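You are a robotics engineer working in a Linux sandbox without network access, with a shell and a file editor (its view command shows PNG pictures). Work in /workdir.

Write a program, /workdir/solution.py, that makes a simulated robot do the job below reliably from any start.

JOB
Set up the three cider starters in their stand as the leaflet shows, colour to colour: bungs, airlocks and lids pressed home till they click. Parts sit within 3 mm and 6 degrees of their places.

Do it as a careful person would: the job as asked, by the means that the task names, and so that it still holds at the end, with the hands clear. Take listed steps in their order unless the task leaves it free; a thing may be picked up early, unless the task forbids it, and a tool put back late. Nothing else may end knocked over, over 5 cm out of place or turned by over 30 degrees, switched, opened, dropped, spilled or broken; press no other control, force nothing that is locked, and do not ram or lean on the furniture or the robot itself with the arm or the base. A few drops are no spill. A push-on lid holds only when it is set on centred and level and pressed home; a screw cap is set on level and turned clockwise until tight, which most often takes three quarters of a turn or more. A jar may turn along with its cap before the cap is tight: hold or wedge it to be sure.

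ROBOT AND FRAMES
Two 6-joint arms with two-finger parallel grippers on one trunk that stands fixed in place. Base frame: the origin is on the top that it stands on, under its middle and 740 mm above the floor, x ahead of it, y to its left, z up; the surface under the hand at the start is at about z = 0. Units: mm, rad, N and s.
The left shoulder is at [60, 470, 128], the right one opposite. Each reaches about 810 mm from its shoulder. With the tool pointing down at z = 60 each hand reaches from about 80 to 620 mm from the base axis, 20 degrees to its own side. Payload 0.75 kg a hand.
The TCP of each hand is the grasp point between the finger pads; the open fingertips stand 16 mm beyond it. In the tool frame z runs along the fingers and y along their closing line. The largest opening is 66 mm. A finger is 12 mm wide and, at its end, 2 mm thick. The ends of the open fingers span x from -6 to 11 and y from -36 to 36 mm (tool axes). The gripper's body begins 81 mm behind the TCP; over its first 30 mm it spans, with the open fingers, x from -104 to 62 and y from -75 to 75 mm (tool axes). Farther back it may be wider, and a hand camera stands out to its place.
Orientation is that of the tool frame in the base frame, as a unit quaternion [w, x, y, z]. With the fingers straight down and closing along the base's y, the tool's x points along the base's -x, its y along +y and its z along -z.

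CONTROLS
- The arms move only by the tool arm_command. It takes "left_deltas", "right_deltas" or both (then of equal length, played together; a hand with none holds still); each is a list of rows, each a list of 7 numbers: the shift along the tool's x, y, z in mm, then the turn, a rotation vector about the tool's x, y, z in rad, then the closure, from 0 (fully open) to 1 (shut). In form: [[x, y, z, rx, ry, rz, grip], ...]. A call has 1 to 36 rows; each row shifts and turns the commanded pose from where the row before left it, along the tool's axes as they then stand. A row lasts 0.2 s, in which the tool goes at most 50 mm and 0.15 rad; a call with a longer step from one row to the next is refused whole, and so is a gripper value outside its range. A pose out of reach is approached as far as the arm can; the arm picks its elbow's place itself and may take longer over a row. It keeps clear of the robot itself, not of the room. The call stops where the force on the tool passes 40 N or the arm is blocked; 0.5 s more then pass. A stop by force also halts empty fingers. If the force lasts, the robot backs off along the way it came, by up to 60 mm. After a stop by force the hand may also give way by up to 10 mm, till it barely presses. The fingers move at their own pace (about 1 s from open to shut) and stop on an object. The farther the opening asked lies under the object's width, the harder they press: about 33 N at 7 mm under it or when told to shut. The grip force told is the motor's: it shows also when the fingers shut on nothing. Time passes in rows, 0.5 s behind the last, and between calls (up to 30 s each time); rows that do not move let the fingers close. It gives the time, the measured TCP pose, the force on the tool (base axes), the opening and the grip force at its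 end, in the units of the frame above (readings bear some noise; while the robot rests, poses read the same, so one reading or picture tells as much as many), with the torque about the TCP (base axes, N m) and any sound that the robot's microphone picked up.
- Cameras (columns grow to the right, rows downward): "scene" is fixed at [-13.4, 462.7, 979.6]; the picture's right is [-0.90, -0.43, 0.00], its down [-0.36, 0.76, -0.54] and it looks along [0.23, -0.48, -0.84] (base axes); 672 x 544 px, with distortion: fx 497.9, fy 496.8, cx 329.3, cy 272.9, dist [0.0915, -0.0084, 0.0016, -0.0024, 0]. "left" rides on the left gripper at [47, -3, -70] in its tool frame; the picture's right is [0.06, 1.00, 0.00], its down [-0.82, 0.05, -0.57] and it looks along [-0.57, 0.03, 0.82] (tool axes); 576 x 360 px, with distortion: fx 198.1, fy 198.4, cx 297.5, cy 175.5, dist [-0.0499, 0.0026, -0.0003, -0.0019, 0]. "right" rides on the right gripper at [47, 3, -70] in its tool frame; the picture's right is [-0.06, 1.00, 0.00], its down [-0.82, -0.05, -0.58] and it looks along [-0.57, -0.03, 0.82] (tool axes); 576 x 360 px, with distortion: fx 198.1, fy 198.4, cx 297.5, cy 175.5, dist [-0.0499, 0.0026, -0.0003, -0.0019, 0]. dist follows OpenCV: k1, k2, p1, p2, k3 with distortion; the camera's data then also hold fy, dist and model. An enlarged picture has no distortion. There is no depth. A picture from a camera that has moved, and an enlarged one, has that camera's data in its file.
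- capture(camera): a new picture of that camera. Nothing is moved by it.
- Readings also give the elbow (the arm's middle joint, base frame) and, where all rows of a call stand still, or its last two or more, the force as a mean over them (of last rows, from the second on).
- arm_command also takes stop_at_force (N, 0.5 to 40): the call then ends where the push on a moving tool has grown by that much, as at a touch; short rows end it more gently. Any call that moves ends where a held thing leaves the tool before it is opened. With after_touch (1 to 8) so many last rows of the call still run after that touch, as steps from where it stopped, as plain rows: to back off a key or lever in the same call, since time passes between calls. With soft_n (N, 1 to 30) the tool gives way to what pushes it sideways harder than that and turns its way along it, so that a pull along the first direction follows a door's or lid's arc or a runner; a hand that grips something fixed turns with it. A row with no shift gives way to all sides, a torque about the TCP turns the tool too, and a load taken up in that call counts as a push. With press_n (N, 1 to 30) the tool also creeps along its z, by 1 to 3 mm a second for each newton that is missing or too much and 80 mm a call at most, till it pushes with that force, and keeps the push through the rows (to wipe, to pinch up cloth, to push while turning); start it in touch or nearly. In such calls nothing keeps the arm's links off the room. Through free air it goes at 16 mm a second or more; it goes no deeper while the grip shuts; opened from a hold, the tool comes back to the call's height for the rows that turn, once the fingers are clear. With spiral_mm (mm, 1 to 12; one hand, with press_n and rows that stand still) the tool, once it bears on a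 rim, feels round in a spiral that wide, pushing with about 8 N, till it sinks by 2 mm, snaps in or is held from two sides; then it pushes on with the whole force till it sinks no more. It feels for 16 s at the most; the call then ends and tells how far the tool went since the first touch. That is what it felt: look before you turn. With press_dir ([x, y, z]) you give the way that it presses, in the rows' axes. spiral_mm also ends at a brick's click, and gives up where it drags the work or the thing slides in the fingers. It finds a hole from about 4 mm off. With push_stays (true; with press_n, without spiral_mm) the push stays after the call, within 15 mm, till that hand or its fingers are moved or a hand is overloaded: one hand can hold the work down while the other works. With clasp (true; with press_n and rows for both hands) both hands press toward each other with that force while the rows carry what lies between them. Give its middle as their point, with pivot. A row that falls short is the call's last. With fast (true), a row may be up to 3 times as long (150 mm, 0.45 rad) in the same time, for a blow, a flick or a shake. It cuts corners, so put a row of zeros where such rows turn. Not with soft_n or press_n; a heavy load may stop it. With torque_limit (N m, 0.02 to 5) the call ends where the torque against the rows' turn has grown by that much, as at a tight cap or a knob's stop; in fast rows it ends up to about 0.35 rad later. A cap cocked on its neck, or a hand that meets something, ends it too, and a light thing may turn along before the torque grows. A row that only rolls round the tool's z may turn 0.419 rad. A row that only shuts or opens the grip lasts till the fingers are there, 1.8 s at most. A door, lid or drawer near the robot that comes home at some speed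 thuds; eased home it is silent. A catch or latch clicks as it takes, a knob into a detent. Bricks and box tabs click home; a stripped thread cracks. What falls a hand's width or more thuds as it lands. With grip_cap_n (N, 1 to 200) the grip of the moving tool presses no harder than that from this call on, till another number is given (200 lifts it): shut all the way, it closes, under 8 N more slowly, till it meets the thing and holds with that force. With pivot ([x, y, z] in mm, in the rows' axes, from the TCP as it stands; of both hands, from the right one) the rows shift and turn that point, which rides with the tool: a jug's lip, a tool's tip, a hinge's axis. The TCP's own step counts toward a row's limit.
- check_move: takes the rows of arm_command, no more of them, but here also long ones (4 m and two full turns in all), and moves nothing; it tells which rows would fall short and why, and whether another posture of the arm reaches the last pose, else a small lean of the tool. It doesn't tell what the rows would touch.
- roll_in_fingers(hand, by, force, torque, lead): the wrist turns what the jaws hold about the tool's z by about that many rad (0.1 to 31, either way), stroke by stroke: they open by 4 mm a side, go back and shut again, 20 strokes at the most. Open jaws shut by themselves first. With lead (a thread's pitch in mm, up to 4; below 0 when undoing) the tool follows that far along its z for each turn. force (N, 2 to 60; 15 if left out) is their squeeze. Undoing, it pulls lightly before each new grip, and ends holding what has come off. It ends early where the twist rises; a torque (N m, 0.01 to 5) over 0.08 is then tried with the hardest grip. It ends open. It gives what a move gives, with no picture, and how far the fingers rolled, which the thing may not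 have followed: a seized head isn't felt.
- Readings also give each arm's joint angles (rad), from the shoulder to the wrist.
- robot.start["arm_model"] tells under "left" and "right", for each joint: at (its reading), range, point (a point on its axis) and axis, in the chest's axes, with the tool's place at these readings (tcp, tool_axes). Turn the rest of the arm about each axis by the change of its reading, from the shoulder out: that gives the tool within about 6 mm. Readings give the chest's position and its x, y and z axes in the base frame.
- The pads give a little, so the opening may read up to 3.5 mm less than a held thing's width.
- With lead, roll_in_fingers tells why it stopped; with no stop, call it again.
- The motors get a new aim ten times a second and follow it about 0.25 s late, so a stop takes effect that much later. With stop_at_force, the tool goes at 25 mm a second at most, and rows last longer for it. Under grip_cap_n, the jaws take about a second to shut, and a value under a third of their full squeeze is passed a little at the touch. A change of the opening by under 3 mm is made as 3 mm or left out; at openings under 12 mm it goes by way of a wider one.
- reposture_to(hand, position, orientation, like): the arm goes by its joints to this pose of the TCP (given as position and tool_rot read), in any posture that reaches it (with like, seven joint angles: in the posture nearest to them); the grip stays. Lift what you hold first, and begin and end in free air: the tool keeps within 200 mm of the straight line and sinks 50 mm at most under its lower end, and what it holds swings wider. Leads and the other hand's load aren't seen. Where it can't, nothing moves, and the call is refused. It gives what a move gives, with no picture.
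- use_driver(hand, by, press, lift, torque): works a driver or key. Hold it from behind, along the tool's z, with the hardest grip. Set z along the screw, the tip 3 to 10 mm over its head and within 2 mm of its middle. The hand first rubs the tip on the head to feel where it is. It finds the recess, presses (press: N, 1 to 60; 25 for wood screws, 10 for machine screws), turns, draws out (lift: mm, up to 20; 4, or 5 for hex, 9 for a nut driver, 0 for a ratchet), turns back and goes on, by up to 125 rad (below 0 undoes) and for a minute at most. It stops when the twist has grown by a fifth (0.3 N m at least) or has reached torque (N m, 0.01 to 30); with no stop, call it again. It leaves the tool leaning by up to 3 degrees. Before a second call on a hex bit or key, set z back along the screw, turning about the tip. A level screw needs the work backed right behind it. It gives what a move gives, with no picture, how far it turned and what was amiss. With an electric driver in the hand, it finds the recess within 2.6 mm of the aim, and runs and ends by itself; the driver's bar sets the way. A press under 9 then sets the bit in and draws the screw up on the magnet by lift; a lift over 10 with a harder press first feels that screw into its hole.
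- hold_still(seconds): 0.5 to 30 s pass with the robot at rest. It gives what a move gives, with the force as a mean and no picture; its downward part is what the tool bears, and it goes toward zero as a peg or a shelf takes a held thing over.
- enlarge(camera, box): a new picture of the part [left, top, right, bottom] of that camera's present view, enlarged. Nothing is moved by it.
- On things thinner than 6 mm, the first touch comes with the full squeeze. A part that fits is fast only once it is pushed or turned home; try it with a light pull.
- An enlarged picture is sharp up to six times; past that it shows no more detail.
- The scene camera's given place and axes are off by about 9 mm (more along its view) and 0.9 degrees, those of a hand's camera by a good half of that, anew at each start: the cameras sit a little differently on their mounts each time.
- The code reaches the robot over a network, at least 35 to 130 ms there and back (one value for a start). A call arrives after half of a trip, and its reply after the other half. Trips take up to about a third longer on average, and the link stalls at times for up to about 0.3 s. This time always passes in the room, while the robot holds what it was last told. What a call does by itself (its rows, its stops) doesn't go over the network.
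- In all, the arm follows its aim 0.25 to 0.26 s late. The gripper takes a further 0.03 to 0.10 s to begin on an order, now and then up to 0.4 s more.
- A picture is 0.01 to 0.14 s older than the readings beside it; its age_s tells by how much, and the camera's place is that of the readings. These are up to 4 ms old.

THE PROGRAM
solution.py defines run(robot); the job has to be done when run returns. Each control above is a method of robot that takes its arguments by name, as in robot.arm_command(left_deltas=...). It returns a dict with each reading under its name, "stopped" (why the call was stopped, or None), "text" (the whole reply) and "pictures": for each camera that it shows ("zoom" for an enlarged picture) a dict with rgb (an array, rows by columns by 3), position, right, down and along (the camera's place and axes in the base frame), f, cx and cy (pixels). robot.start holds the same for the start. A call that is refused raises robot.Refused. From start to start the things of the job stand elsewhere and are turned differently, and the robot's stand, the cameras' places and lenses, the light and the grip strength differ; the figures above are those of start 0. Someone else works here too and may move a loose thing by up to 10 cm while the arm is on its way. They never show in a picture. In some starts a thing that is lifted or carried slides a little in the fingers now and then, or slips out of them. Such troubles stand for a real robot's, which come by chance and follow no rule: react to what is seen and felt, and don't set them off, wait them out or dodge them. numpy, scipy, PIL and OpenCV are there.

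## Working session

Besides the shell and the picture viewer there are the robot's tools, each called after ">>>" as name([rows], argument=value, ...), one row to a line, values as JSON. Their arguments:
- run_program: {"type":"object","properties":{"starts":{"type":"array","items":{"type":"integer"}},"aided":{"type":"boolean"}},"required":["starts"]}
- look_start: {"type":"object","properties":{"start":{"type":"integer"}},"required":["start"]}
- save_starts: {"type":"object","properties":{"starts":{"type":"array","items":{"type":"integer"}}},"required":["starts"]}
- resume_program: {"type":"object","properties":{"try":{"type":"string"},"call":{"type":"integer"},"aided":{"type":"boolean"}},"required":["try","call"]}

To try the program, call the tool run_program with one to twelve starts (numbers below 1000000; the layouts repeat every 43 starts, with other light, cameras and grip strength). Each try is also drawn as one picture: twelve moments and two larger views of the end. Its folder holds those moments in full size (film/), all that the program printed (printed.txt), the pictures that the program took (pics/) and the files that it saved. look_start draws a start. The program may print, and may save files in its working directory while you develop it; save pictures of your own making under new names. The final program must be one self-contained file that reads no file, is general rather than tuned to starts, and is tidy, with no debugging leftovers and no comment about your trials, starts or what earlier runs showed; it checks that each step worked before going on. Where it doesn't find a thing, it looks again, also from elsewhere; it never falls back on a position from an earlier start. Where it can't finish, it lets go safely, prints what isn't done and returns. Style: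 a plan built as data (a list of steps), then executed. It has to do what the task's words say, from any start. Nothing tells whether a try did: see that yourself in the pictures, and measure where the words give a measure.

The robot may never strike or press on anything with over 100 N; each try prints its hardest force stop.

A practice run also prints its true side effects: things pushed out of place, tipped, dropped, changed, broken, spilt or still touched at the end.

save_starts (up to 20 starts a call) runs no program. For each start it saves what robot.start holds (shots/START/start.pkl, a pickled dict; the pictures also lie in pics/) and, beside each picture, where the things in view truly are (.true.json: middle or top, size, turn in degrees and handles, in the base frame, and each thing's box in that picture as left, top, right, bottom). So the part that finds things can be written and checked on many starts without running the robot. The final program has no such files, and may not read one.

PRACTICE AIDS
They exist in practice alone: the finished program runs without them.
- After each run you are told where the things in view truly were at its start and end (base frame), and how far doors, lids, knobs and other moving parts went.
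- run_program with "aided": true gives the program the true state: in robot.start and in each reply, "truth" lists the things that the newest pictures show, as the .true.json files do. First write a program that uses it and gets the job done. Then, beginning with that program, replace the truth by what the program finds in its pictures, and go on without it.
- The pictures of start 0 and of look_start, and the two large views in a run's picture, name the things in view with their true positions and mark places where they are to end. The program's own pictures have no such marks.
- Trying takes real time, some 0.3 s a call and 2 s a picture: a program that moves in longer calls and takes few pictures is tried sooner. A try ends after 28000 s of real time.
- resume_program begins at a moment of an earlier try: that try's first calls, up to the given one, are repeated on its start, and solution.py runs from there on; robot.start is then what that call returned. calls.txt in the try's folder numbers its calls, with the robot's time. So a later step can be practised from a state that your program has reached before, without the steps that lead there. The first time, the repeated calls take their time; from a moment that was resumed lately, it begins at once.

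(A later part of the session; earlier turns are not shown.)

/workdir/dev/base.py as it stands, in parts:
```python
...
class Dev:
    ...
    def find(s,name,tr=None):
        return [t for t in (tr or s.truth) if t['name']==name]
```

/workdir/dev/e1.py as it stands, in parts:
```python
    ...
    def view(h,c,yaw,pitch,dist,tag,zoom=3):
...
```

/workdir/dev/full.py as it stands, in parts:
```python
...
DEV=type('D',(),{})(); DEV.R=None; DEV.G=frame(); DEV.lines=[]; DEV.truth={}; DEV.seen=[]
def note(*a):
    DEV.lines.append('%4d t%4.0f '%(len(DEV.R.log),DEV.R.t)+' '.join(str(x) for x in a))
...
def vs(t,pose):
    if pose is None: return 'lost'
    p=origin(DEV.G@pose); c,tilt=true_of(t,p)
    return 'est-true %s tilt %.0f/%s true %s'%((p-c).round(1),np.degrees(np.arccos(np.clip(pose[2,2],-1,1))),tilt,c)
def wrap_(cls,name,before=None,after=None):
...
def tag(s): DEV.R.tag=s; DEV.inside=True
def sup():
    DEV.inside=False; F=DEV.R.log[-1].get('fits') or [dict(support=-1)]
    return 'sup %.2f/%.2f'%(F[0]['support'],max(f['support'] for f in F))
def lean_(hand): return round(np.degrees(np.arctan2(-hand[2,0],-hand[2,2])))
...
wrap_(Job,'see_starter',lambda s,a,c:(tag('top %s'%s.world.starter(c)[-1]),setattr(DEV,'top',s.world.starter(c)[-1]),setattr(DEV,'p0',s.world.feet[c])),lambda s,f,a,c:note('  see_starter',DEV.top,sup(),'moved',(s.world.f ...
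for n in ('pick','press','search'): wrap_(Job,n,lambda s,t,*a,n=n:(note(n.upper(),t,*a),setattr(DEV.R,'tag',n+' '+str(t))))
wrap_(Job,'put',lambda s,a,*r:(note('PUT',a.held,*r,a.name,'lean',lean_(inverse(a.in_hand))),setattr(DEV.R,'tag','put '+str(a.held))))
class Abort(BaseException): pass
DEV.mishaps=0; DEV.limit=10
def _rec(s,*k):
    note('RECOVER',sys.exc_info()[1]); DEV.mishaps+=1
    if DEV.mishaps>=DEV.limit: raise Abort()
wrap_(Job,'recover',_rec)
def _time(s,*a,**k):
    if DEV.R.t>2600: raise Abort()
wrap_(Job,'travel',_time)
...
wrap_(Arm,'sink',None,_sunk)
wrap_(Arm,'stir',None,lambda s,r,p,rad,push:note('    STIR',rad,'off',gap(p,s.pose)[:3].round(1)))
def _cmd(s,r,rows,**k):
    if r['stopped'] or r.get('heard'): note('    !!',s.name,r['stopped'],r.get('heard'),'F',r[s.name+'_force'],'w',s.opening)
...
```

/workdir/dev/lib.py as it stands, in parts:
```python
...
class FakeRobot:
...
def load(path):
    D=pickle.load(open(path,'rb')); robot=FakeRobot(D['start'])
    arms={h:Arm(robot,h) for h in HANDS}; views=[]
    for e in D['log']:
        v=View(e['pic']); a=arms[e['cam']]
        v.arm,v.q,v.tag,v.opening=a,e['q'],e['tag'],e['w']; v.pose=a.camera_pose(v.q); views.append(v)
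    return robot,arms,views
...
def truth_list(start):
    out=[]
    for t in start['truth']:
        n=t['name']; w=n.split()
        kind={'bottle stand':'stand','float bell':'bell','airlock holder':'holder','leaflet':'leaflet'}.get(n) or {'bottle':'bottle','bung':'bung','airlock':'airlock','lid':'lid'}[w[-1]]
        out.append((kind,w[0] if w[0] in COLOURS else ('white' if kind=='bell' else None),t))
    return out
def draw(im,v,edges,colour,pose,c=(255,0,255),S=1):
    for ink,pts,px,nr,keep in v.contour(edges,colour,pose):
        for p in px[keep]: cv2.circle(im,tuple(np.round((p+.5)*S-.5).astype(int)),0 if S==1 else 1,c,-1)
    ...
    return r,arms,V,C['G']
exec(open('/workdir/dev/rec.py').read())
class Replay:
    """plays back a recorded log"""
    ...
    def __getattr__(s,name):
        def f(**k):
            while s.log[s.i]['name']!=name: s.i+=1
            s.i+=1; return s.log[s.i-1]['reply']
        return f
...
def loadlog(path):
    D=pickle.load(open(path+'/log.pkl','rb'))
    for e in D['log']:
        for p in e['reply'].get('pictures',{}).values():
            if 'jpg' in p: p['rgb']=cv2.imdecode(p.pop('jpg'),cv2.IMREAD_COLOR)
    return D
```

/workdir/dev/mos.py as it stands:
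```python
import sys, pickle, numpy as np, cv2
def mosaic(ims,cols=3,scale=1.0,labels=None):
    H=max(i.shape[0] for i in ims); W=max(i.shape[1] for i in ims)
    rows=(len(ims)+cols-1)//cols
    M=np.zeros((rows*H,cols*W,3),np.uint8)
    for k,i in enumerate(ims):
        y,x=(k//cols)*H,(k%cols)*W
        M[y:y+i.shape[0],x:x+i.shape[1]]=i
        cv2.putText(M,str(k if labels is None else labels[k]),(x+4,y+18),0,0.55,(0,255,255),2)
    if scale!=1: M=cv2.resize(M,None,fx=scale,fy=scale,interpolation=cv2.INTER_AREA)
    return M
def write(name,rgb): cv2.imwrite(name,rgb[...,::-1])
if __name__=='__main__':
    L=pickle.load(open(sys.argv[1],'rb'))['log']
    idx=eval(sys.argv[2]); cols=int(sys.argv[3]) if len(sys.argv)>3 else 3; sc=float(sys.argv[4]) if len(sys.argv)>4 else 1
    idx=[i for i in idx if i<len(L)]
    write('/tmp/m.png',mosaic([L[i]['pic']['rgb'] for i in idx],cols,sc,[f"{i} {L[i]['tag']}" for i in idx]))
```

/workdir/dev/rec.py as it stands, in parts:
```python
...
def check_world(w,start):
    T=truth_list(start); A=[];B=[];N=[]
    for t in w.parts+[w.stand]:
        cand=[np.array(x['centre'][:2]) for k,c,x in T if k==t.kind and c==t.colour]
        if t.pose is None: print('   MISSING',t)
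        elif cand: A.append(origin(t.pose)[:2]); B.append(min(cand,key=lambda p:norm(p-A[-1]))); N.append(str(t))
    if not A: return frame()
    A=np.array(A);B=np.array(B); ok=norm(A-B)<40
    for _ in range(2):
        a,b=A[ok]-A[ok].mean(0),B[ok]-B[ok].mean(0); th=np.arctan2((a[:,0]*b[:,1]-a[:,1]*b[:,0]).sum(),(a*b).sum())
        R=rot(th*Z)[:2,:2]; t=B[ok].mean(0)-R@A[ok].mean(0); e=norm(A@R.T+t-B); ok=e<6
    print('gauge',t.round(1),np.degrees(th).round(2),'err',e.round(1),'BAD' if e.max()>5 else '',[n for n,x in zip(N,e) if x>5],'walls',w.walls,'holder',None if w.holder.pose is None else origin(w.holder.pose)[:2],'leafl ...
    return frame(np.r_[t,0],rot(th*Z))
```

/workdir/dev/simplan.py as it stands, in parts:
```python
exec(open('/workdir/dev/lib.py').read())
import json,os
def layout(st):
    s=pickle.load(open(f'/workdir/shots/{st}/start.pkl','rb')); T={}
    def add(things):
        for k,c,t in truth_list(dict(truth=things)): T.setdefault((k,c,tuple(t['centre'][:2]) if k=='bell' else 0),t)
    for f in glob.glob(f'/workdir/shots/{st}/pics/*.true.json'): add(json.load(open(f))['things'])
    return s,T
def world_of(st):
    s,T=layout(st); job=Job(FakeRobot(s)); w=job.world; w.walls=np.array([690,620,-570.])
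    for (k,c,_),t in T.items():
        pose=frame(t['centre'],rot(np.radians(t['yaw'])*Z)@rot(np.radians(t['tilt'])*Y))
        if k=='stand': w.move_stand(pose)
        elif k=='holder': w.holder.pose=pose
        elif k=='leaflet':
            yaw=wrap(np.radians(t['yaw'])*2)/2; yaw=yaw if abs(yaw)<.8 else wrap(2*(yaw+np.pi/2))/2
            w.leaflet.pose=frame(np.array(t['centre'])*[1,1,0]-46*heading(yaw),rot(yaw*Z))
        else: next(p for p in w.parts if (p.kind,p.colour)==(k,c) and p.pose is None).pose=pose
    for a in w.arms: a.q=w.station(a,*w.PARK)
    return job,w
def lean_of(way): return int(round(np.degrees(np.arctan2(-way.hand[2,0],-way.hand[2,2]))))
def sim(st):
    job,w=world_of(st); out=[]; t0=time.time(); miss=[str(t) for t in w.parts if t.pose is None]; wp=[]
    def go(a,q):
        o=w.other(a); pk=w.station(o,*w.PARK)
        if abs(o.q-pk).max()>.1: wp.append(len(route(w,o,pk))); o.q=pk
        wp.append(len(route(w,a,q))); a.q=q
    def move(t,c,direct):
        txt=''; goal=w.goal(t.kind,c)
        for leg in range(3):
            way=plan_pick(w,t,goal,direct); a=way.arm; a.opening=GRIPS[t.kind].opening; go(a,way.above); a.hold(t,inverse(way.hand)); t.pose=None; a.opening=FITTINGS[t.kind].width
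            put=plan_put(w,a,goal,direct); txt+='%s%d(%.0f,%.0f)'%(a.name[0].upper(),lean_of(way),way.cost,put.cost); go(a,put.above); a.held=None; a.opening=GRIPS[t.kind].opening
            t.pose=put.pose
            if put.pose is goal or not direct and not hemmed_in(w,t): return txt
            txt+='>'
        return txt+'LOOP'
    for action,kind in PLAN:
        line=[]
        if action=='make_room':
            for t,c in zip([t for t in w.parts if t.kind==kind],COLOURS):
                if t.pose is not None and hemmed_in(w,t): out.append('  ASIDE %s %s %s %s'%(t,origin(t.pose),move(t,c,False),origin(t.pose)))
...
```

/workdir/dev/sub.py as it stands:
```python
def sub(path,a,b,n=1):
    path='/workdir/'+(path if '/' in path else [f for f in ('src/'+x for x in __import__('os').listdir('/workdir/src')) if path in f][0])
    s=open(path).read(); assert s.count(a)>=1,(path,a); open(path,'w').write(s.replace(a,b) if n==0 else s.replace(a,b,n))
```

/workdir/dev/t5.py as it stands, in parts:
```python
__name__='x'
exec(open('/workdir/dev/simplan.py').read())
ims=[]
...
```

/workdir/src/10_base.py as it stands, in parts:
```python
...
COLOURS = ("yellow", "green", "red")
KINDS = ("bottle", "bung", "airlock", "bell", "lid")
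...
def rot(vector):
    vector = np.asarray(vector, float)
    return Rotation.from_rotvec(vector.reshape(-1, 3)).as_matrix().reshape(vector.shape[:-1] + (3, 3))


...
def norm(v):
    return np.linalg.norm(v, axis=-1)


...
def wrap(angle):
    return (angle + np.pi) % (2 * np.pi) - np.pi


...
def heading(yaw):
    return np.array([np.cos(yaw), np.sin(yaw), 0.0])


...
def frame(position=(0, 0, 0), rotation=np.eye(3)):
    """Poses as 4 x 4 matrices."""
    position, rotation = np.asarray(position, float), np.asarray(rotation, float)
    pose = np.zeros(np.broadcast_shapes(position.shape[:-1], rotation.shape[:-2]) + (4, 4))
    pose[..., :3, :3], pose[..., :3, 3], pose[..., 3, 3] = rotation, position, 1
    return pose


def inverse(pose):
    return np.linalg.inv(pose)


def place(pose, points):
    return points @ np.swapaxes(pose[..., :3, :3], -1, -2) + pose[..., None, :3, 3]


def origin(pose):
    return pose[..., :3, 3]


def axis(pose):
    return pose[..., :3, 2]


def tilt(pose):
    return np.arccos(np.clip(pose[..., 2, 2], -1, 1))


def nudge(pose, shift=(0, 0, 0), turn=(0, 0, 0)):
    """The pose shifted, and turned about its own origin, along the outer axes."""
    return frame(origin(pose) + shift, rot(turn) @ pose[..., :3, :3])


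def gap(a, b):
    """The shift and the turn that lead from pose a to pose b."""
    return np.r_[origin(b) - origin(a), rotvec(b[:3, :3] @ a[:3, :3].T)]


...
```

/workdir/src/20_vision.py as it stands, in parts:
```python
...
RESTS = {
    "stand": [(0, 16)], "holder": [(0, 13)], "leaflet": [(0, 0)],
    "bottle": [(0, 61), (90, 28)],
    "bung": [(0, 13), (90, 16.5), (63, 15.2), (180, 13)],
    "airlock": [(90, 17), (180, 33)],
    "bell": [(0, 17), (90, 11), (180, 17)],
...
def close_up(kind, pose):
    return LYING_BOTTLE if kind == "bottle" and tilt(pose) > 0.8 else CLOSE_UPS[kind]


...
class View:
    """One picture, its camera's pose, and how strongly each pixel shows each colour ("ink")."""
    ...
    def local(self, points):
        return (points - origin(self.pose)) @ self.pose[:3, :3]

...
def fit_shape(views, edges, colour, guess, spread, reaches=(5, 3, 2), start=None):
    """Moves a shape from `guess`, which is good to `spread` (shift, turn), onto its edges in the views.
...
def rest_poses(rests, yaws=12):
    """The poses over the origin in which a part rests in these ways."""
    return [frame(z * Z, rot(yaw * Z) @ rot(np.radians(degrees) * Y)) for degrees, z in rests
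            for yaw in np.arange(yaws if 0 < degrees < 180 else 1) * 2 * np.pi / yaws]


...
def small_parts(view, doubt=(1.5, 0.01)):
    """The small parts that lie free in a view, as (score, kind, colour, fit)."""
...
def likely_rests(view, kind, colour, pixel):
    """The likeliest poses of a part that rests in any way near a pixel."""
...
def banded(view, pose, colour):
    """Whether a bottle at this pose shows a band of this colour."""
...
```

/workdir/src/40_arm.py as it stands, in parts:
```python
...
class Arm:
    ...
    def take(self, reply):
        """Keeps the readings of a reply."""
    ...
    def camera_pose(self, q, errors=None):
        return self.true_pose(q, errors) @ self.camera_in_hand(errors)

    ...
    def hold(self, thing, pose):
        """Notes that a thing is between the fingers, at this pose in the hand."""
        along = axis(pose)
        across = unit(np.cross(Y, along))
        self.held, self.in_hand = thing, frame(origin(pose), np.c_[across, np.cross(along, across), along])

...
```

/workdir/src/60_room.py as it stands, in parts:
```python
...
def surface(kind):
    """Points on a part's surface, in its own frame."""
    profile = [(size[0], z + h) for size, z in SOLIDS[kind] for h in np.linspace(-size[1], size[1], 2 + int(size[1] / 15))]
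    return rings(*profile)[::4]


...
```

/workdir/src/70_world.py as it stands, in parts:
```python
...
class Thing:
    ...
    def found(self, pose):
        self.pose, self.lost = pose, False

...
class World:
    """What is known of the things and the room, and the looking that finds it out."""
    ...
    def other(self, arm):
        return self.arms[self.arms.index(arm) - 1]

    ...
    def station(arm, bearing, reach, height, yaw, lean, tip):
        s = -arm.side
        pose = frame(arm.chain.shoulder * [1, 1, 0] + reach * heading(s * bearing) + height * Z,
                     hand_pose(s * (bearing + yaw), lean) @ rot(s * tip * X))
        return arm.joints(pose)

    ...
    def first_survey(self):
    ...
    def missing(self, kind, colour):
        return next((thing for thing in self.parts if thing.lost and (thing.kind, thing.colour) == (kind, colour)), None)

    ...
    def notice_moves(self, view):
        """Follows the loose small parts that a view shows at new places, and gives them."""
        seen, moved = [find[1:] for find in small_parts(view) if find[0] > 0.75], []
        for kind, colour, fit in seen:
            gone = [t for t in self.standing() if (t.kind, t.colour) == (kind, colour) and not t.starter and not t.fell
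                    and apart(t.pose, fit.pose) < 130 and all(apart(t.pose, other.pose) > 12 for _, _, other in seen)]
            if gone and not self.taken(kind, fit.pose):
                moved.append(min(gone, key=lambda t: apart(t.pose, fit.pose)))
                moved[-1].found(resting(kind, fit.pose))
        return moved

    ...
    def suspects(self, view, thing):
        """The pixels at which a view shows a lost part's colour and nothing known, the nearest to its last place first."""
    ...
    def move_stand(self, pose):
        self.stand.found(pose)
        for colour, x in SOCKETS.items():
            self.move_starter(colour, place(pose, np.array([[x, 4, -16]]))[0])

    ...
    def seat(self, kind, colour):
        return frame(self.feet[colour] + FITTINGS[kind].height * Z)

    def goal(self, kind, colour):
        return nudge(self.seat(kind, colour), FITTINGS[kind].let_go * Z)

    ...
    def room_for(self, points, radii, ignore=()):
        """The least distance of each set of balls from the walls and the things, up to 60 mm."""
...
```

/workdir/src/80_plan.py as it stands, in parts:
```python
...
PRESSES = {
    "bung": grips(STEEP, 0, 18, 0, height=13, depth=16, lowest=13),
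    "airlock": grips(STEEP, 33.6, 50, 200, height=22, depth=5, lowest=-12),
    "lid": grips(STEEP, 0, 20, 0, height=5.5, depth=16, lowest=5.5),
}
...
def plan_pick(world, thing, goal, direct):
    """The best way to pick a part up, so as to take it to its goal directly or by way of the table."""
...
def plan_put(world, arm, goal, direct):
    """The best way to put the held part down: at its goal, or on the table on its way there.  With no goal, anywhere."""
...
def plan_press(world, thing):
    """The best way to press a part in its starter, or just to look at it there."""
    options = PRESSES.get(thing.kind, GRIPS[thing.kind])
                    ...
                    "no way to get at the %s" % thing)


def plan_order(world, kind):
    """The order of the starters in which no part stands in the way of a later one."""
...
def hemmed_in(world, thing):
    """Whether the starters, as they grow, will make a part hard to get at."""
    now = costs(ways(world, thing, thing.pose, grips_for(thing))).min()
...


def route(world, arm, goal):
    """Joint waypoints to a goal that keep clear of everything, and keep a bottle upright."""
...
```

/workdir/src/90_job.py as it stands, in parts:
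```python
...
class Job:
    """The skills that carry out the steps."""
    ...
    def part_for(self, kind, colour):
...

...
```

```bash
        start = best_shift([view], edges, thing.colour, guess, shifts_within(reach, 1), 3)
        return fit_shape([view], edges, thing.colour, guess, self.ON_TABLE, (8, 5, 3, 2), start)

    def see_part(self, arm, thing, reach):
        """Measures a loose part that should lie within reach of its known place."""
        view = arm.zoom(place(thing.pose, surface(thing.kind)))
        fit = self.fit_part(view, thing, thing.pose, reach)
        if thing.fell and thing.kind in ("bell", "lid"):
            other = self.fit_part(view, thing, thing.pose @ frame(rotation=DOWN), reach)
            if other.support > 0.5 and other.merit > 1.2 * fit.merit:
                thing.pose = resting(thing.kind, other.pose)
                raise Trouble("the %s is the other way round" % thing)
        if fit.support < 0.45 or fit.in_sight < 0.4:
            thing.lost = True
            raise Trouble("the %s is not where it was" % thing)
        rest = resting(thing.kind, fit.pose)
        thing.pose = nudge(rest, (fit.pose[2, 3] - rest[2, 3]) * Z)

    def see_held(self, arm):
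        """Measures how the part sits in the hand.  Gives how far it has slid, in mm."""
        thing, before = arm.held, arm.in_hand
        squash = 1 if thing.kind == "bottle" else min((arm.opening + 1) / arm.grip.width, 1)
        edges = [edge.moved(scale=[1, squash, 1]) for edge in close_up(thing.kind, thing.pose)]
        view = arm.zoom(place(arm.pose @ before, surface(thing.kind)))
        view.pose = arm.camera_in_hand()
        start = best_shift([view], edges, thing.colour, before, grid(span(-3, 3, 0.5), span(-2, 2, 0.5), [0]), 3)
        fit = fit_shape([view], edges, thing.colour, before, self.IN_HAND, (8, 5, 3, 2), start)
        needed = max(fit.support + 0.15, 0.5)
        for turn in span(-0.9, 0.9, 0.15) if fit.support < 0.6 else ():
            guess = nudge(before, turn=turn * Y)
            guess = best_shift([view], edges, thing.colour, guess, grid(span(-14, 14, 1), [0], span(-14, 14, 2)), 3)
            other = fit_shape([view], edges, thing.colour, guess, self.SLID, (8, 5, 3, 2))
            if other.support > max(fit.support, needed) and other.in_sight > 0.4:
                fit = other
        if fit.support > 0.45:
            arm.hold(thing, fit.pose)
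        return max(norm(origin(arm.in_hand) - origin(before)), 40 * norm(axis(arm.in_hand) - axis(before)))

    def see_stand(self, arm):
        world, edges = self.world, CLOSE_UPS["stand"]
        view = self.hide_tall(arm, arm.look())
        start = best_shift([view], edges, None, world.stand.pose, shifts_within(6, 1))
        fit = fit_shape([view], edges, None, world.stand.pose, [4, 4, 0.5, 0.002, 0.002, 0.03], (4, 3, 2), start)
        if fit.in_sight < 0.1:
            raise Trouble("the stand is out of sight")
        if fit.support < 0.4:
            world.stand.lost = True
            raise Trouble("the stand is not where it was")
        world.move_stand(fit.pose)

    def see_starter(self, arm, colour):
        """Measures where a starter's top is, and checks that its topmost part is there."""
        world = self.world
        top = world.starter(colour)[-1]
        foot, edges = frame(world.feet[colour]), STARTERS[top.kind]
        view = arm.zoom(place(foot, np.vstack([edge.points for edge in edges])))
        if arm.held:
            view.block(bodies(arm.held.kind), arm.pose @ arm.in_hand)
        start = best_shift([view], edges, colour, foot, shifts_within(7, 0.7), 3)
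        fit = fit_shape([view], edges, colour, frame(origin(foot) * [1, 1, 0]), self.IN_SOCKET, (8, 5, 3, 2), start)
        checks_bell = top.kind in ("bell", "lid") and not top.home
        white = bell_showing(view, fit.pose) if checks_bell else 0
        if fit.in_sight < 0.15 or white is None:
            raise Trouble("the %s is out of sight" % top)
        if fit.support < 0.4 or checks_bell and (white > 0.4) != (top.kind == "bell"):
            if top.doubted and not top.home:
                top.starter, top.clicked, top.lost, top.fell = None, False, True, True
                top.pose = resting(top.kind, top.pose)
            else:
                world.stand.lost = fit.support < 0.4
            top.doubted = not top.doubted
            raise Trouble("the %s does not sit as it should" % top)
        top.doubted = False
        world.move_starter(colour, origin(fit.pose))

    def spot_part(self, arm, view, thing):
        """Looks closely at whatever in a view could be a lost part, resting in any way."""
        for pixel in self.world.suspects(view, thing):
            guesses = likely_rests(view, thing.kind, thing.colour, pixel)
            close = arm.zoom(np.vstack([place(guess, surface(thing.kind)) for guess in guesses]))
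            fit = max((self.fit_part(close, thing, guess, 3) for guess in guesses), key=lambda fit: fit.merit)
            sure = fit.support > 0.55 and banded(close, fit.pose, thing.colour) if thing.kind == "bottle" else fit.support > 0.7
            if sure and fit.in_sight > 0.6 and not self.world.taken(thing.kind, fit.pose):
                thing.found(resting(thing.kind, fit.pose))
                thing.fell |= thing.askew()
                return

    def search(self, thing):
        """Looks for a lost thing from one place after another."""
        world, views = self.world, []
        for arm, q in world.lookouts(thing):
            with suppress(Trouble):
                self.travel(arm, q)
                views.append(arm.look())
                if thing in world.fixtures:
                    world.find_fixture(views, thing)
                else:
                    self.spot_part(arm, views[-1], thing)
            if not thing.lost:
                return
        raise Trouble("the %s is nowhere to be seen" % thing)

    # Handling

    def pick(self, thing, colour, direct):
        way = plan_pick(self.world, thing, self.world.goal(thing.kind, colour), direct)
        arm = way.arm
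        arm.grip = way.grip
        arm.set_opening(way.grip.opening)
        self.travel(arm, way.above)
        self.see_table(arm)
        self.see_part(arm, thing, 8)
        arm.descend(thing.pose @ way.hand, (28,))
        arm.wait()
        self.see_part(arm, thing, 3)
        arm.descend(thing.pose @ way.hand, (10, 0))
        arm.set_opening(0, way.grip.squeeze)
        arm.wait()
        if not arm.grips():
            raise Trouble("the fingers missed the %s" % thing)
        pose = inverse(arm.pose) @ thing.pose
        arm.hold(thing, frame(origin(pose) * [1, 0, 1], rot(swing(axis(pose), unit(axis(pose) * [1, 0, 1]))) @ pose[:3, :3]))
        arm.rise()
        self.see_held(arm)

    def put(self, arm, colour, direct):
        """Takes the held part into its starter, or to the table on its way there.  With no colour, just sets it down."""
        thing, goal = arm.held, self.world.goal(arm.held.kind, colour) if colour else None
        way = plan_put(self.world, arm, goal, direct)
        self.travel(arm, way.above)
        if way.pose is goal:
            arm.look()
        else:
            self.see_table(arm)
        if self.see_held(arm) > 4:
            raise Trouble("the %s slid in the fingers" % thing)
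        if way.pose is goal:
            self.insert(arm, colour)
        else:
            arm.descend(arm.aim(way.pose), (25, 12, 6))
            arm.lower(arm.aim(way.pose), -4, 1.0)
            thing.found(resting(thing.kind, arm.pose @ arm.in_hand))
            self.let_go(arm, arm.grip.opening)

    def insert(self, arm, colour):
        world, thing, fitting = self.world, arm.held, FITTINGS[arm.held.kind]
        leaning = abs(arm.grip.lean) > 32
        sight = fitting.entry + 7 if leaning else fitting.let_go + HOVER
        for peck in self.PECKS:
            if leaning or peck.any():
                arm.descend(arm.aim(world.seat(thing.kind, colour)), (sight + 10, sight))
                arm.wait()
            if peck.any():
                self.see_held(arm)
            if thing.kind == "bottle":
                self.see_stand(arm)
            else:
                self.see_starter(arm, colour)
            hand = nudge(arm.aim(world.seat(thing.kind, colour)), peck)
            arm.descend(hand, [fitting.entry + h for h in (20, 9, 3) if fitting.entry + h < sight - 3])
            if arm.lower(hand, fitting.let_go) < (fitting.entry + fitting.let_go) / 2:
                break
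            arm.relax()
        else:
            raise Trouble("the %s does not go in" % thing)
        thing.starter, thing.pose, thing.presses = colour, world.seat(thing.kind, colour), 0
        if fitting.push:
            arm.push_home(hand, fitting.push)
        self.let_go(arm, arm.grip.width + 6 if thing.kind == "bell" else arm.grip.opening)
        if not self.needs_press(thing):
            self.see_starter(arm, colour)
            thing.home = True

    def needs_press(self, thing):
        thing.clicked |= any(arm.clicked for arm in self.world.arms)
        return thing.kind in PRESSES and not thing.clicked and thing.presses < self.PRESS_TRIES

    def finish(self, thing):
        """Checks a part that sits in its starter, and presses it home if it needs that."""
        way = plan_press(self.world, thing)
        arm = way.arm
        arm.grip = way.grip
        arm.set_opening(way.grip.opening)
        self.travel(arm, way.above)
        self.see_starter(arm, thing.starter)
        if self.needs_press(thing):
            hand = thing.pose @ way.hand
            arm.descend(hand, (22, 10, 1 if way.grip.squeeze else 7))
            if way.grip.squeeze:
                arm.set_opening(0, way.grip.squeeze)
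            arm.push_home(hand, np.inf)
            thing.presses += 1
            self.let_go(arm, way.grip.opening)
            if self.needs_press(thing):
                raise Trouble("the %s does not click" % thing)
            self.see_starter(arm, thing.starter)
        thing.home = True

    # Getting over mishaps

    def recover(self, arm):
        """Finds out what a hand still holds, and takes it up into the clear."""
        arm.wait()
        if arm.held and (arm.held.starter or not arm.grips()):
            self.world.drop(arm)
        if not arm.held and arm.closure == 1:
            self.let_go(arm, arm.grip.opening)
        elif self.world.travel_room(arm, arm.q[None])[0] < 15:
            arm.rise()

    def attempt(self, skill, *arguments):
        try:
            skill(*arguments)
        except (Trouble, np.linalg.LinAlgError) as trouble:
            print("Trouble:", trouble)
            self.world.mishaps.append(self.heading_for)
            for arm in self.world.arms:
                with suppress(Trouble):
                    self.recover(arm)

    def advance(self, thing, colour, direct):
        """Does the next thing that brings a part nearer to its place, whatever state it is in."""
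        world = self.world
        holder = next((arm for arm in world.arms if arm.held), None)
        if holder:
            self.put(holder, None if world.stand.lost else colour, direct and not world.stand.lost)
        elif world.stand.lost or thing.lost:
            self.search(world.stand if world.stand.lost else thing)
        elif thing.starter:
            self.finish(thing)
        else:
            self.pick(thing, colour, direct)

    def work(self, thing, done, colour=None, direct=False):
        """Works on one thing until it is done or has failed too often, and ends with empty hands."""
        world = self.world
        world.mishaps = []
        for arm in world.arms:
            arm.clicked = False
        for _ in range(5 * self.TRIES):
            if len(world.mishaps) >= self.TRIES or not any(arm.held for arm in world.arms) and done():
                break
            self.attempt(self.advance, thing, colour, direct)
        for arm in world.arms:
            for skill in [self.set_down] * self.TRIES + [self.let_down] * 2:
                if arm.held:
                    self.attempt(skill, arm)

    def set_down(self, arm):
        self.put(arm, None, False)

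    def let_down(self, arm):
        """Lowers the held part onto whatever is below it."""
        floor = nudge(arm.pose, -arm.pose[2, 3] * Z)
        for _ in range(4):
            arm.lower(floor, 0, 1.0)
        self.world.drop(arm)
        self.let_go(arm, arm.grip.opening)

    # The steps of the plan; each tells whether the next may follow

    def survey(self):
        """Calibrates the arms and finds everything."""
        world = self.world
        world.first_survey()
        self.work(world.stand, lambda: not world.stand.lost)
        for thing in world.fixtures + world.parts:
            if thing.lost and not world.stand.lost:
                self.attempt(self.search, thing)
        return not world.stand.lost

    def make_room(self):
        """Moves those small parts to the free table that the starters would hem in."""
        for thing, colour in zip(self.world.parts, COLOURS * len(KINDS)):
            if thing.kind != "bottle" and not thing.lost:
                self.work(thing, lambda: not thing.lost and not hemmed_in(self.world, thing), colour)
        return True

    def part_for(self, kind, colour):
        seat = self.world.seat(kind, colour)
        fitting = [t for t in self.world.parts if t.kind == kind and t.colour in (colour, "white") and t.starter in (colour, None)]
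        return min(fitting, key=lambda t: (not t.starter, np.inf if t.lost else apart(t.pose, seat)))

    def fit_all(self, kind):
        """Brings the three parts of a kind home; one that fails is tried again after the others."""
        for colour in plan_order(self.world, kind) * 3:
            thing = self.part_for(kind, colour)
            self.work(thing, lambda: thing.home, colour, True)
        return all(thing.home for thing in self.world.parts if thing.kind == kind)

    def withdraw(self):
        for arm in self.world.arms * 3:
            self.attempt(self.park, arm)

    def report(self):
        undone = ["%s (%s)" % (t, "no click heard" if t.home else "not fitted") for t in self.world.parts
                  if not t.home or t.kind in PRESSES and not t.clicked]
        print("Not done: " + ", ".join(undone) if undone else "All three starters are set up.")


def run(robot):
    job = Job(robot)
    for step, *details in PLAN:
        if not getattr(job, step)(*details):
            break
    job.withdraw()
    job.report()
E
python3 - <<'E'
exec(open('/workdir/dev/sub.py').read())
sub('arm','self.clicks = 0','self.clicked = False')
sub('arm','self.clicks += any(','self.clicked |= any(')
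sub('arm','''        clicks = self.clicks
''','')
sub('arm','if self.clicks == clicks and push <= hardest','if not self.clicked and push <= hardest')
sub('vision','''def facing(views, pose):''','''def bell_showing(view, foot):
    """How white the place of a starter's bell looks; None if the view does not reach down there."""
    points = place(foot, rings((2, 182), (5, 182)))
    pixels = view.project(points)
    seen = view.sees(pixels) & (unit(origin(view.pose) - points)[:, 2] > 0.7)
    return view.sample(view.ink["white"], pixels)[seen].mean() if seen.mean() > 0.3 else None


def facing(views, pose):''')
E
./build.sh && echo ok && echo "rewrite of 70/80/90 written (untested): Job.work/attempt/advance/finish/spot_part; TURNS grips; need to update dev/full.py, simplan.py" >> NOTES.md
```

```text
ok
```

```bash
cd /workdir && export OMP_NUM_THREADS=1 OPENBLAS_NUM_THREADS=1 && python3 - <<'E'
exec(open('/workdir/dev/sub.py').read())
F='dev/full.py'
sub(F,"for n in ('pick','press','search')","for n in ('pick','finish','search')")
sub(F,'''def _rec(s,*k):
    note('RECOVER',sys.exc_info()[1]); DEV.mishaps+=1
    if DEV.mishaps>=DEV.limit: raise Abort()
''','''def _rec(s,a):
    if a.name!='left': return
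    DEV.inside=False
    note('RECOVER',sys.exc_info()[1]); DEV.mishaps+=1
    if DEV.mishaps>=DEV.limit: raise Abort()
''')
sub(F,"wrap_(Arm,'stir',None,lambda s,r,p,rad,push:note('    STIR',rad,'off',gap(p,s.pose)[:3].round(1)))\n","""wrap_(Job,'spot_part',lambda s,a,v,t:tag('spot %s'%t),lambda s,f,a,v,t:note('  spot',t,sup(),'lost' if t.lost else vs(t,t.pose)))
wrap_(Job,'see_table',lambda s,a:setattr(DEV.R,'tag','table'))
_bell=bell_showing
def bell_showing(v,f):
    r=_bell(v,f); note('    white',r); return r
""")
sub(F,"'lean',lean_(inverse(a.in_hand))","'lean',a.grip.lean,lean_(inverse(a.in_hand))")
sub(F,"if DEV.R.t>2600","if DEV.R.t>DEV.tmax")
sub(F,"DEV.limit=10","DEV.limit=10; DEV.tmax=2600")
sub('dev/rec.py',"if t.pose is None: print('   MISSING',t)","if t.lost: print('   MISSING',t)")
open('dev/simplan.py','w').write('''exec(open('/workdir/dev/lib.py').read())
import json,os
def layout(st):
    s=pickle.load(open(f'/workdir/shots/{st}/start.pkl','rb')); T={}
    def add(things):
        for k,c,t in truth_list(dict(truth=things)): T.setdefault((k,c,tuple(t['centre'][:2]) if k=='bell' else 0),t)
    for f in glob.glob(f'/workdir/shots/{st}/pics/*.true.json'): add(json.load(open(f))['things'])
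    return s,T
def world_of(st):
    s,T=layout(st); job=Job(FakeRobot(s)); w=job.world; w.walls=np.array([690,620,-570.])
    for (k,c,_),t in T.items():
        pose=frame(t['centre'],rot(np.radians(t['yaw'])*Z)@rot(np.radians(t['tilt'])*Y))
        if k=='stand': w.move_stand(pose)
        elif k=='holder': w.holder.found(pose)
        elif k=='leaflet':
            yaw=wrap(np.radians(t['yaw'])*2)/2; yaw=yaw if abs(yaw)<.8 else wrap(2*(yaw+np.pi/2))/2
            w.leaflet.found(frame(np.array(t['centre'])*[1,1,0]-46*heading(yaw),rot(yaw*Z)))
        else: w.missing(k,c).found(pose)
    for a in w.arms: a.q=w.station(a,*w.PARK)
    return job,w
def sim(st,fall=False):
    job,w=world_of(st); out=[]; t0=time.time(); miss=[str(t) for t in w.parts if t.pose is None]; wp=[]; rng=np.random.default_rng(st)
    def go(a,q):
        o=w.other(a); pk=w.station(o,*w.PARK)
        if abs(o.q-pk).max()>.1: wp.append(len(route(w,o,pk))); o.q=pk
        wp.append(len(route(w,a,q))); a.q=q
    def move(t,c,direct):
        txt=''; goal=w.goal(t.kind,c)
        for leg in range(5):
            way=plan_pick(w,t,goal,direct); a=way.arm; a.grip=way.grip; a.opening=way.grip.opening; go(a,way.above); a.hold(t,inverse(way.hand)); a.opening=way.grip.width
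            put=plan_put(w,a,goal,direct); txt+='%s%d(%.0f,%.0f)'%(a.name[0].upper(),way.grip.lean,way.cost,put.cost); go(a,put.above); a.held=None; a.opening=way.grip.opening
            t.pose=put.pose
            if put.pose is goal or not direct and not hemmed_in(w,t): return txt
            txt+='>'
        return txt+'LOOP'
    for t,c in zip(w.parts,COLOURS*5):
        if not fall and t.kind!='bottle' and t.pose is not None and hemmed_in(w,t): out.append('  ASIDE %s %s %s %s'%(t,origin(t.pose),move(t,c,False),origin(t.pose)))
    for kind in KINDS:
        line=[]
        for n,c in enumerate(plan_order(w,kind)):
            t=job.part_for(kind,c); txt=c[0]+':'
            try:
              if fall and n==0 and t.pose is not None:
                for _ in range(50):
                    P=rest_poses(RESTS[kind][1:][rng.integers(len(RESTS[kind])-1):][:1],36); p=nudge(P[rng.integers(len(P))],origin(t.pose)*[1,1,0]+np.r_[rng.uniform(-60,60,2),0])
                    if w.room_for(place(p,surface(kind))[None],0,[t])[0]>2: break
                t.pose=p; txt+='[%.0f]'%np.degrees(tilt(p))
              txt+='?' if t.pose is None else '' if fall and n else move(t,c,True)
              t.starter=c; t.pose=w.seat(kind,c); t.lost=False
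              if kind in PRESSES and not fall:
                way=plan_press(w,t); txt+='p%s%d(%.0f)'%(way.arm.name[0],way.grip.lean,way.cost); way.arm.opening=way.grip.opening; go(way.arm,way.above)
            except Trouble as e:
                txt+=' FAIL %s %s'%(e,None if t.pose is None else origin(t.pose)); t.starter=c; t.pose=w.seat(kind,c)
                for a in w.arms: a.held=None; a.q=w.station(a,*w.PARK)
            if not (fall and n): line.append(txt)
        out.append(('%s '%kind if fall else '  %-8s'%kind)+'  '.join(line))
    return 'start %d stand %s %.0fs waypoints max %d %s\\n'%(st,origin(w.stand.pose)[:2],time.time()-t0,max(wp),miss)+(' | ' if fall else '\\n').join(out)
def one(st): return sim(st,'FALL' in os.environ)
if __name__=='__main__':
    from multiprocessing import Pool
    with Pool(2) as p:
        for r in p.imap(one,[int(a) for a in sys.argv[1:]]): print(r,flush=True)
''')
E
time python3 dev/simplan.py $(seq 0 19) > /tmp/plan.txt 2>&1; grep -c . /tmp/plan.txt; grep "^start\|FAIL\|LOOP\|Error\|line " /tmp/plan.txt | cut -c1-200; head -20 /tmp/plan.txt
```

```text
123
start 0 stand [ 218. -155.] 32s waypoints max 2 []
start 1 stand [427.  84.] 33s waypoints max 2 []
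start 2 stand [211.  81.] 28s waypoints max 3 []
start 3 stand [383. 128.] 34s waypoints max 2 []
start 4 stand [381. 190.] 30s waypoints max 2 []
start 5 stand [375.  86.] 45s waypoints max 2 []
start 6 stand [329.  21.] 23s waypoints max 2 []
start 7 stand [364.  39.] 36s waypoints max 3 []
start 8 stand [264.  14.] 30s waypoints max 3 []
start 9 stand [361. 171.] 33s waypoints max 2 []
start 10 stand [308.  69.] 24s waypoints max 2 []
start 11 stand [380. 150.] 41s waypoints max 2 []
start 12 stand [402.  50.] 21s waypoints max 2 []
start 13 stand [247. 120.] 33s waypoints max 2 []
start 14 stand [380. -50.] 26s waypoints max 2 []
start 15 stand [401. 101.] 44s waypoints max 2 []
start 16 stand [380. 150.] 33s waypoints max 2 []
start 17 stand [403.   1.] 31s waypoints max 3 []
start 18 stand [218. 128.] 23s waypoints max 2 []
start 19 stand [423. 127.] 29s waypoints max 2 []
start 0 stand [ 218. -155.] 32s waypoints max 2 []
  bottle  y:L0(3,3)>R0(0,0)  r:L-12(3,3)>R0(0,-0)  g:L0(3,3)>R0(0,0)
  bung    y:R25(2,1)pr12(1)  r:R12(1,0)pr12(0)  g:R25(3,1)pr12(0)
  airlock g:R55(3,2)pr12(0)  r:R55(2,1)pr12(0)  y:R55(3,2)pr12(0)
  bell    y:R25(3,2)  g:R0(1,1)  r:R38(4,3)
  lid     y:R0(1,1)pr12(2)  g:R0(1,1)pr12(2)  r:R0(1,0)pr12(2)
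start 1 stand [427.  84.] 33s waypoints max 2 []
  bottle  y:L25(2,2)  g:L12(0,0)  r:L0(0,0)
  bung    y:L25(3,2)pr25(2)  g:L12(1,1)pl12(1)  r:L0(1,1)pl12(1)
  airlock y:R65(6,2)pr38(2)  g:R55(3,2)pl12(1)  r:R65(4,3)pl12(0)
  bell    y:R38(4,3)  g:L25(3,2)  r:L25(4,2)
  lid     y:R38(4,2)pr38(4)  g:R-12(6,5)>L25(2,1)pl25(3)  r:R-12(5,4)>L0(1,1)pl12(2)
start 2 stand [211.  81.] 28s waypoints max 3 []
  bottle  r:L0(-0,0)  g:L0(0,0)  y:L12(1,0)
  bung    y:L0(1,1)pl12(1)  g:L0(1,1)pl12(1)  r:L0(1,1)pl12(1)
  airlock g:R55(2,2)pl12(0)  r:R55(2,2)pl12(0)  y:R90(5,4)pl12(0)
  bell    y:L0(1,1)  g:L12(2,1)  r:L0(2,1)
  lid     y:R25(2,1)pl12(2)  g:R25(3,2)pl12(2)  r:R38(3,2)pl12(2)
start 3 stand [383. 128.] 34s waypoints max 2 []
  ASIDE bell [463.  57.  17.] L-12(4,3) [160. 140.  17.]
real	5m29.091s
user	10m12.046s
sys	0m6.168s
```

```bash
cd /workdir && export OMP_NUM_THREADS=1 OPENBLAS_NUM_THREADS=1 && cat > dev/t14.py <<'E'
exec(open('/workdir/dev/lib.py').read())
for run in sys.argv[1:]:
    D=loadlog('runs/'+run); L=D['log']; G=D['G']; W={'bell':[],'lid':[],'airlock':[]}; n=bad=0; tt=0
    for i,e in enumerate(L):
        if e['name']=='enlarge' and e.get('fits') and e['tag'].startswith('top') and e['tag'].split()[-1] in W:
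            f=e['fits'][0]; v=View(list(e['reply']['pictures'].values())[0],f['light']); v.pose=f['pose']
            v.ink['blocked']=np.unpackbits(f['blocked'])[:v.rgb[...,0].size].reshape(v.rgb.shape[:2])*np.uint8(255)
            w=bell_showing(v,f['fit']); W[e['tag'].split()[-1]].append('-' if w is None else '%.2f'%w)
        if e['name']=='capture' and i+1<len(L) and L[i+1].get('fits') and L[i+1]['tag'].startswith('part'):
            v=View(list(e['reply']['pictures'].values())[0]); v.pose=L[i+1]['fits'][0]['pose']; T=truth_list(e['reply']); t0=time.time()
            for s,k,c,fit in small_parts(v):
                if s>0.75:
                    n+=1; p=origin(G@fit.pose); d=min([norm(p[:2]-t['centre'][:2]) for kk,cc,t in T if (kk,cc)==(k,c)],default=999)
                    if d>5: bad+=1; print('  ',run,i+1,k,c,round(s,2),p.round(),round(d))
            tt=max(tt,time.time()-t0)
    print(run,'finds',n,'bad',bad,'max time %.1f'%tt); [print('  ',k,*x) for k,x in W.items()]
E
(python3 dev/t14.py 019_start2 019_start3 > /tmp/a.txt 2>&1 &) ; python3 dev/t14.py 019_start14 019_start1 2>&1; sleep 5; cat /tmp/a.txt
cat > dev/t15.py <<'E'
exec(open('/workdir/dev/lib.py').read())
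R=Replay('runs/018_start6'); L=R.log
w=World(R); w.first_survey(); a=w.arms[0]
ims=[]
for i in (85,89):
    a.take(L[i-1]['reply']); v=View(list(L[i]['reply']['pictures'].values())[0]); v.pose=a.camera_pose(a.q)
    t=next(t for t in w.parts if str(t)=='yellow bottle'); t.lost=True
    im=cv2.resize(v.rgb,None,fx=2,fy=2,interpolation=cv2.INTER_CUBIC)
    for px in w.suspects(v,t):
        t0=time.time(); P=likely_rests(v,'bottle','yellow',px)
        print(i,px.round(),'%.1fs'%(time.time()-t0))
        for p in P:
            f=fit_shape([v],close_up('bottle',p),'yellow',p,[5,5,.5,.01,.01,.2],(2,)); print('   ',origin(p).round(),axis(p).round(2),'sup %.2f merit %d sight %.2f'%(f.support,f.merit,f.in_sight),banded(v,p,'yellow'))
        draw(im,v,close_up('bottle',P[0]),'yellow',P[0],S=2)
    ims.append(im[:360])
cv2.imwrite('/tmp/m.png',np.vstack(ims)[...,::-1])
E
python3 dev/t15.py
```

```text
019_start14 finds 17 bad 0 max time 0.3
   bell 1.00 1.00 1.00 1.00 - 1.00
   lid 0.00 0.00 0.00 0.00 0.00 0.00 0.00 0.00
   airlock - - - 0.00 0.00 0.00
019_start1 finds 13 bad 0 max time 0.3
   bell
   lid
   airlock - 0.00 0.00 - 0.00 0.00 0.00 0.00 0.00 0.00 0.00
   019_start2 68 airlock green 0.83 [ 271. -110.   16.] 18
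   019_start2 68 airlock red 0.84 [ 182. -258.   16.] 20
019_start2 finds 26 bad 2 max time 0.2
   bell 1.00 1.00 1.00 1.00 1.00 1.00
   lid 0.01 0.00 0.01 0.00 0.00 0.00 0.00 0.00 0.00
   airlock - - - 0.00 0.00 0.00
019_start3 finds 25 bad 0 max time 0.3
   bell 1.00 1.00 1.00 1.00 1.00 1.00
   lid 0.00 0.00 0.00 0.00 0.00 0.00 0.00 0.00 0.00
   airlock - - - 0.00 0.00 0.00Traceback (most recent call last):
  File "/workdir/dev/t15.py", line 3, in <module>
    w=World(R); w.first_survey(); a=w.arms[0]
                ~~~~~~~~~~~~~~^^
  File "/workdir/src/70_world.py", line 96, in first_survey
    views.append(arm.look())
                 ~~~~~~~~^^
  File "/workdir/src/40_arm.py", line 198, in look
    view = self.wide = View(self.call("capture", camera=self.name)["pictures"][self.name])
                            ~~~~~~~~~~~~~~~~~~~~~~~~~~~~~~~~~~~~~~~~~~~~~~~~~~^^^^^^^^^^^
KeyError: 'left'
```

```bash
cd /workdir && export OMP_NUM_THREADS=1 OPENBLAS_NUM_THREADS=1 && python3 - <<'E'
exec(open('/workdir/dev/sub.py').read())
sub('dev/lib.py','''            while s.log[s.i]['name']!=name: s.i+=1
''','''            if name=='arm_command':
                j=s.i
                while s.log[j]['name']==name: j+=1
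                while s.log[j]['name']!=name: j-=1
                return s.log[j]['reply']
            while s.log[s.i]['name']!=name: s.i+=1
''')
sub('world','''        seen, moved = [find[1:] for find in small_parts(view) if find[0] > 0.75], []
''','''        moved = []
        seen = [(kind, colour, fit) for score, kind, colour, fit in small_parts(view)
                if score > 0.75 and norm(view.local(origin(fit.pose))) < 300]
''')
E
python3 dev/t15.py
```

```text
85 [330.  85.] 0.8s
    [380. 392.  28.] [-0.17  0.99 -0.01] sup 0.76 merit 86 sight 1.00 True
    [360. 382.  28.] [-0.96  0.27 -0.02] sup 0.57 merit 22 sight 1.00 False
    [353. 381.  28.] [-0.86  0.5   0.03] sup 0.53 merit 10 sight 1.00 True
    [352. 390.  61.] [-0.01 -0.    1.  ] sup 0.55 merit 18 sight 1.00 False
    [380. 391.  27.] [-0.02  1.    0.02] sup 0.50 merit -1 sight 1.00 True
89 [275.  20.] 0.8s
    [379. 394.  28.] [-0.1   0.99  0.  ] sup 0.70 merit 59 sight 0.40 True
    [375. 393.  27.] [-0.24  0.97  0.02] sup 0.51 merit 3 sight 0.48 True
    [390. 356.  28.] [-0.97 -0.24  0.02] sup 0.42 merit -25 sight 0.56 True
    [391. 356.  28.] [-0.88 -0.48  0.  ] sup 0.39 merit -35 sight 0.52 True
    [378. 387.  27.] [ 0.   -1.   -0.04] sup 0.43 merit -25 sight 0.52 True
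```

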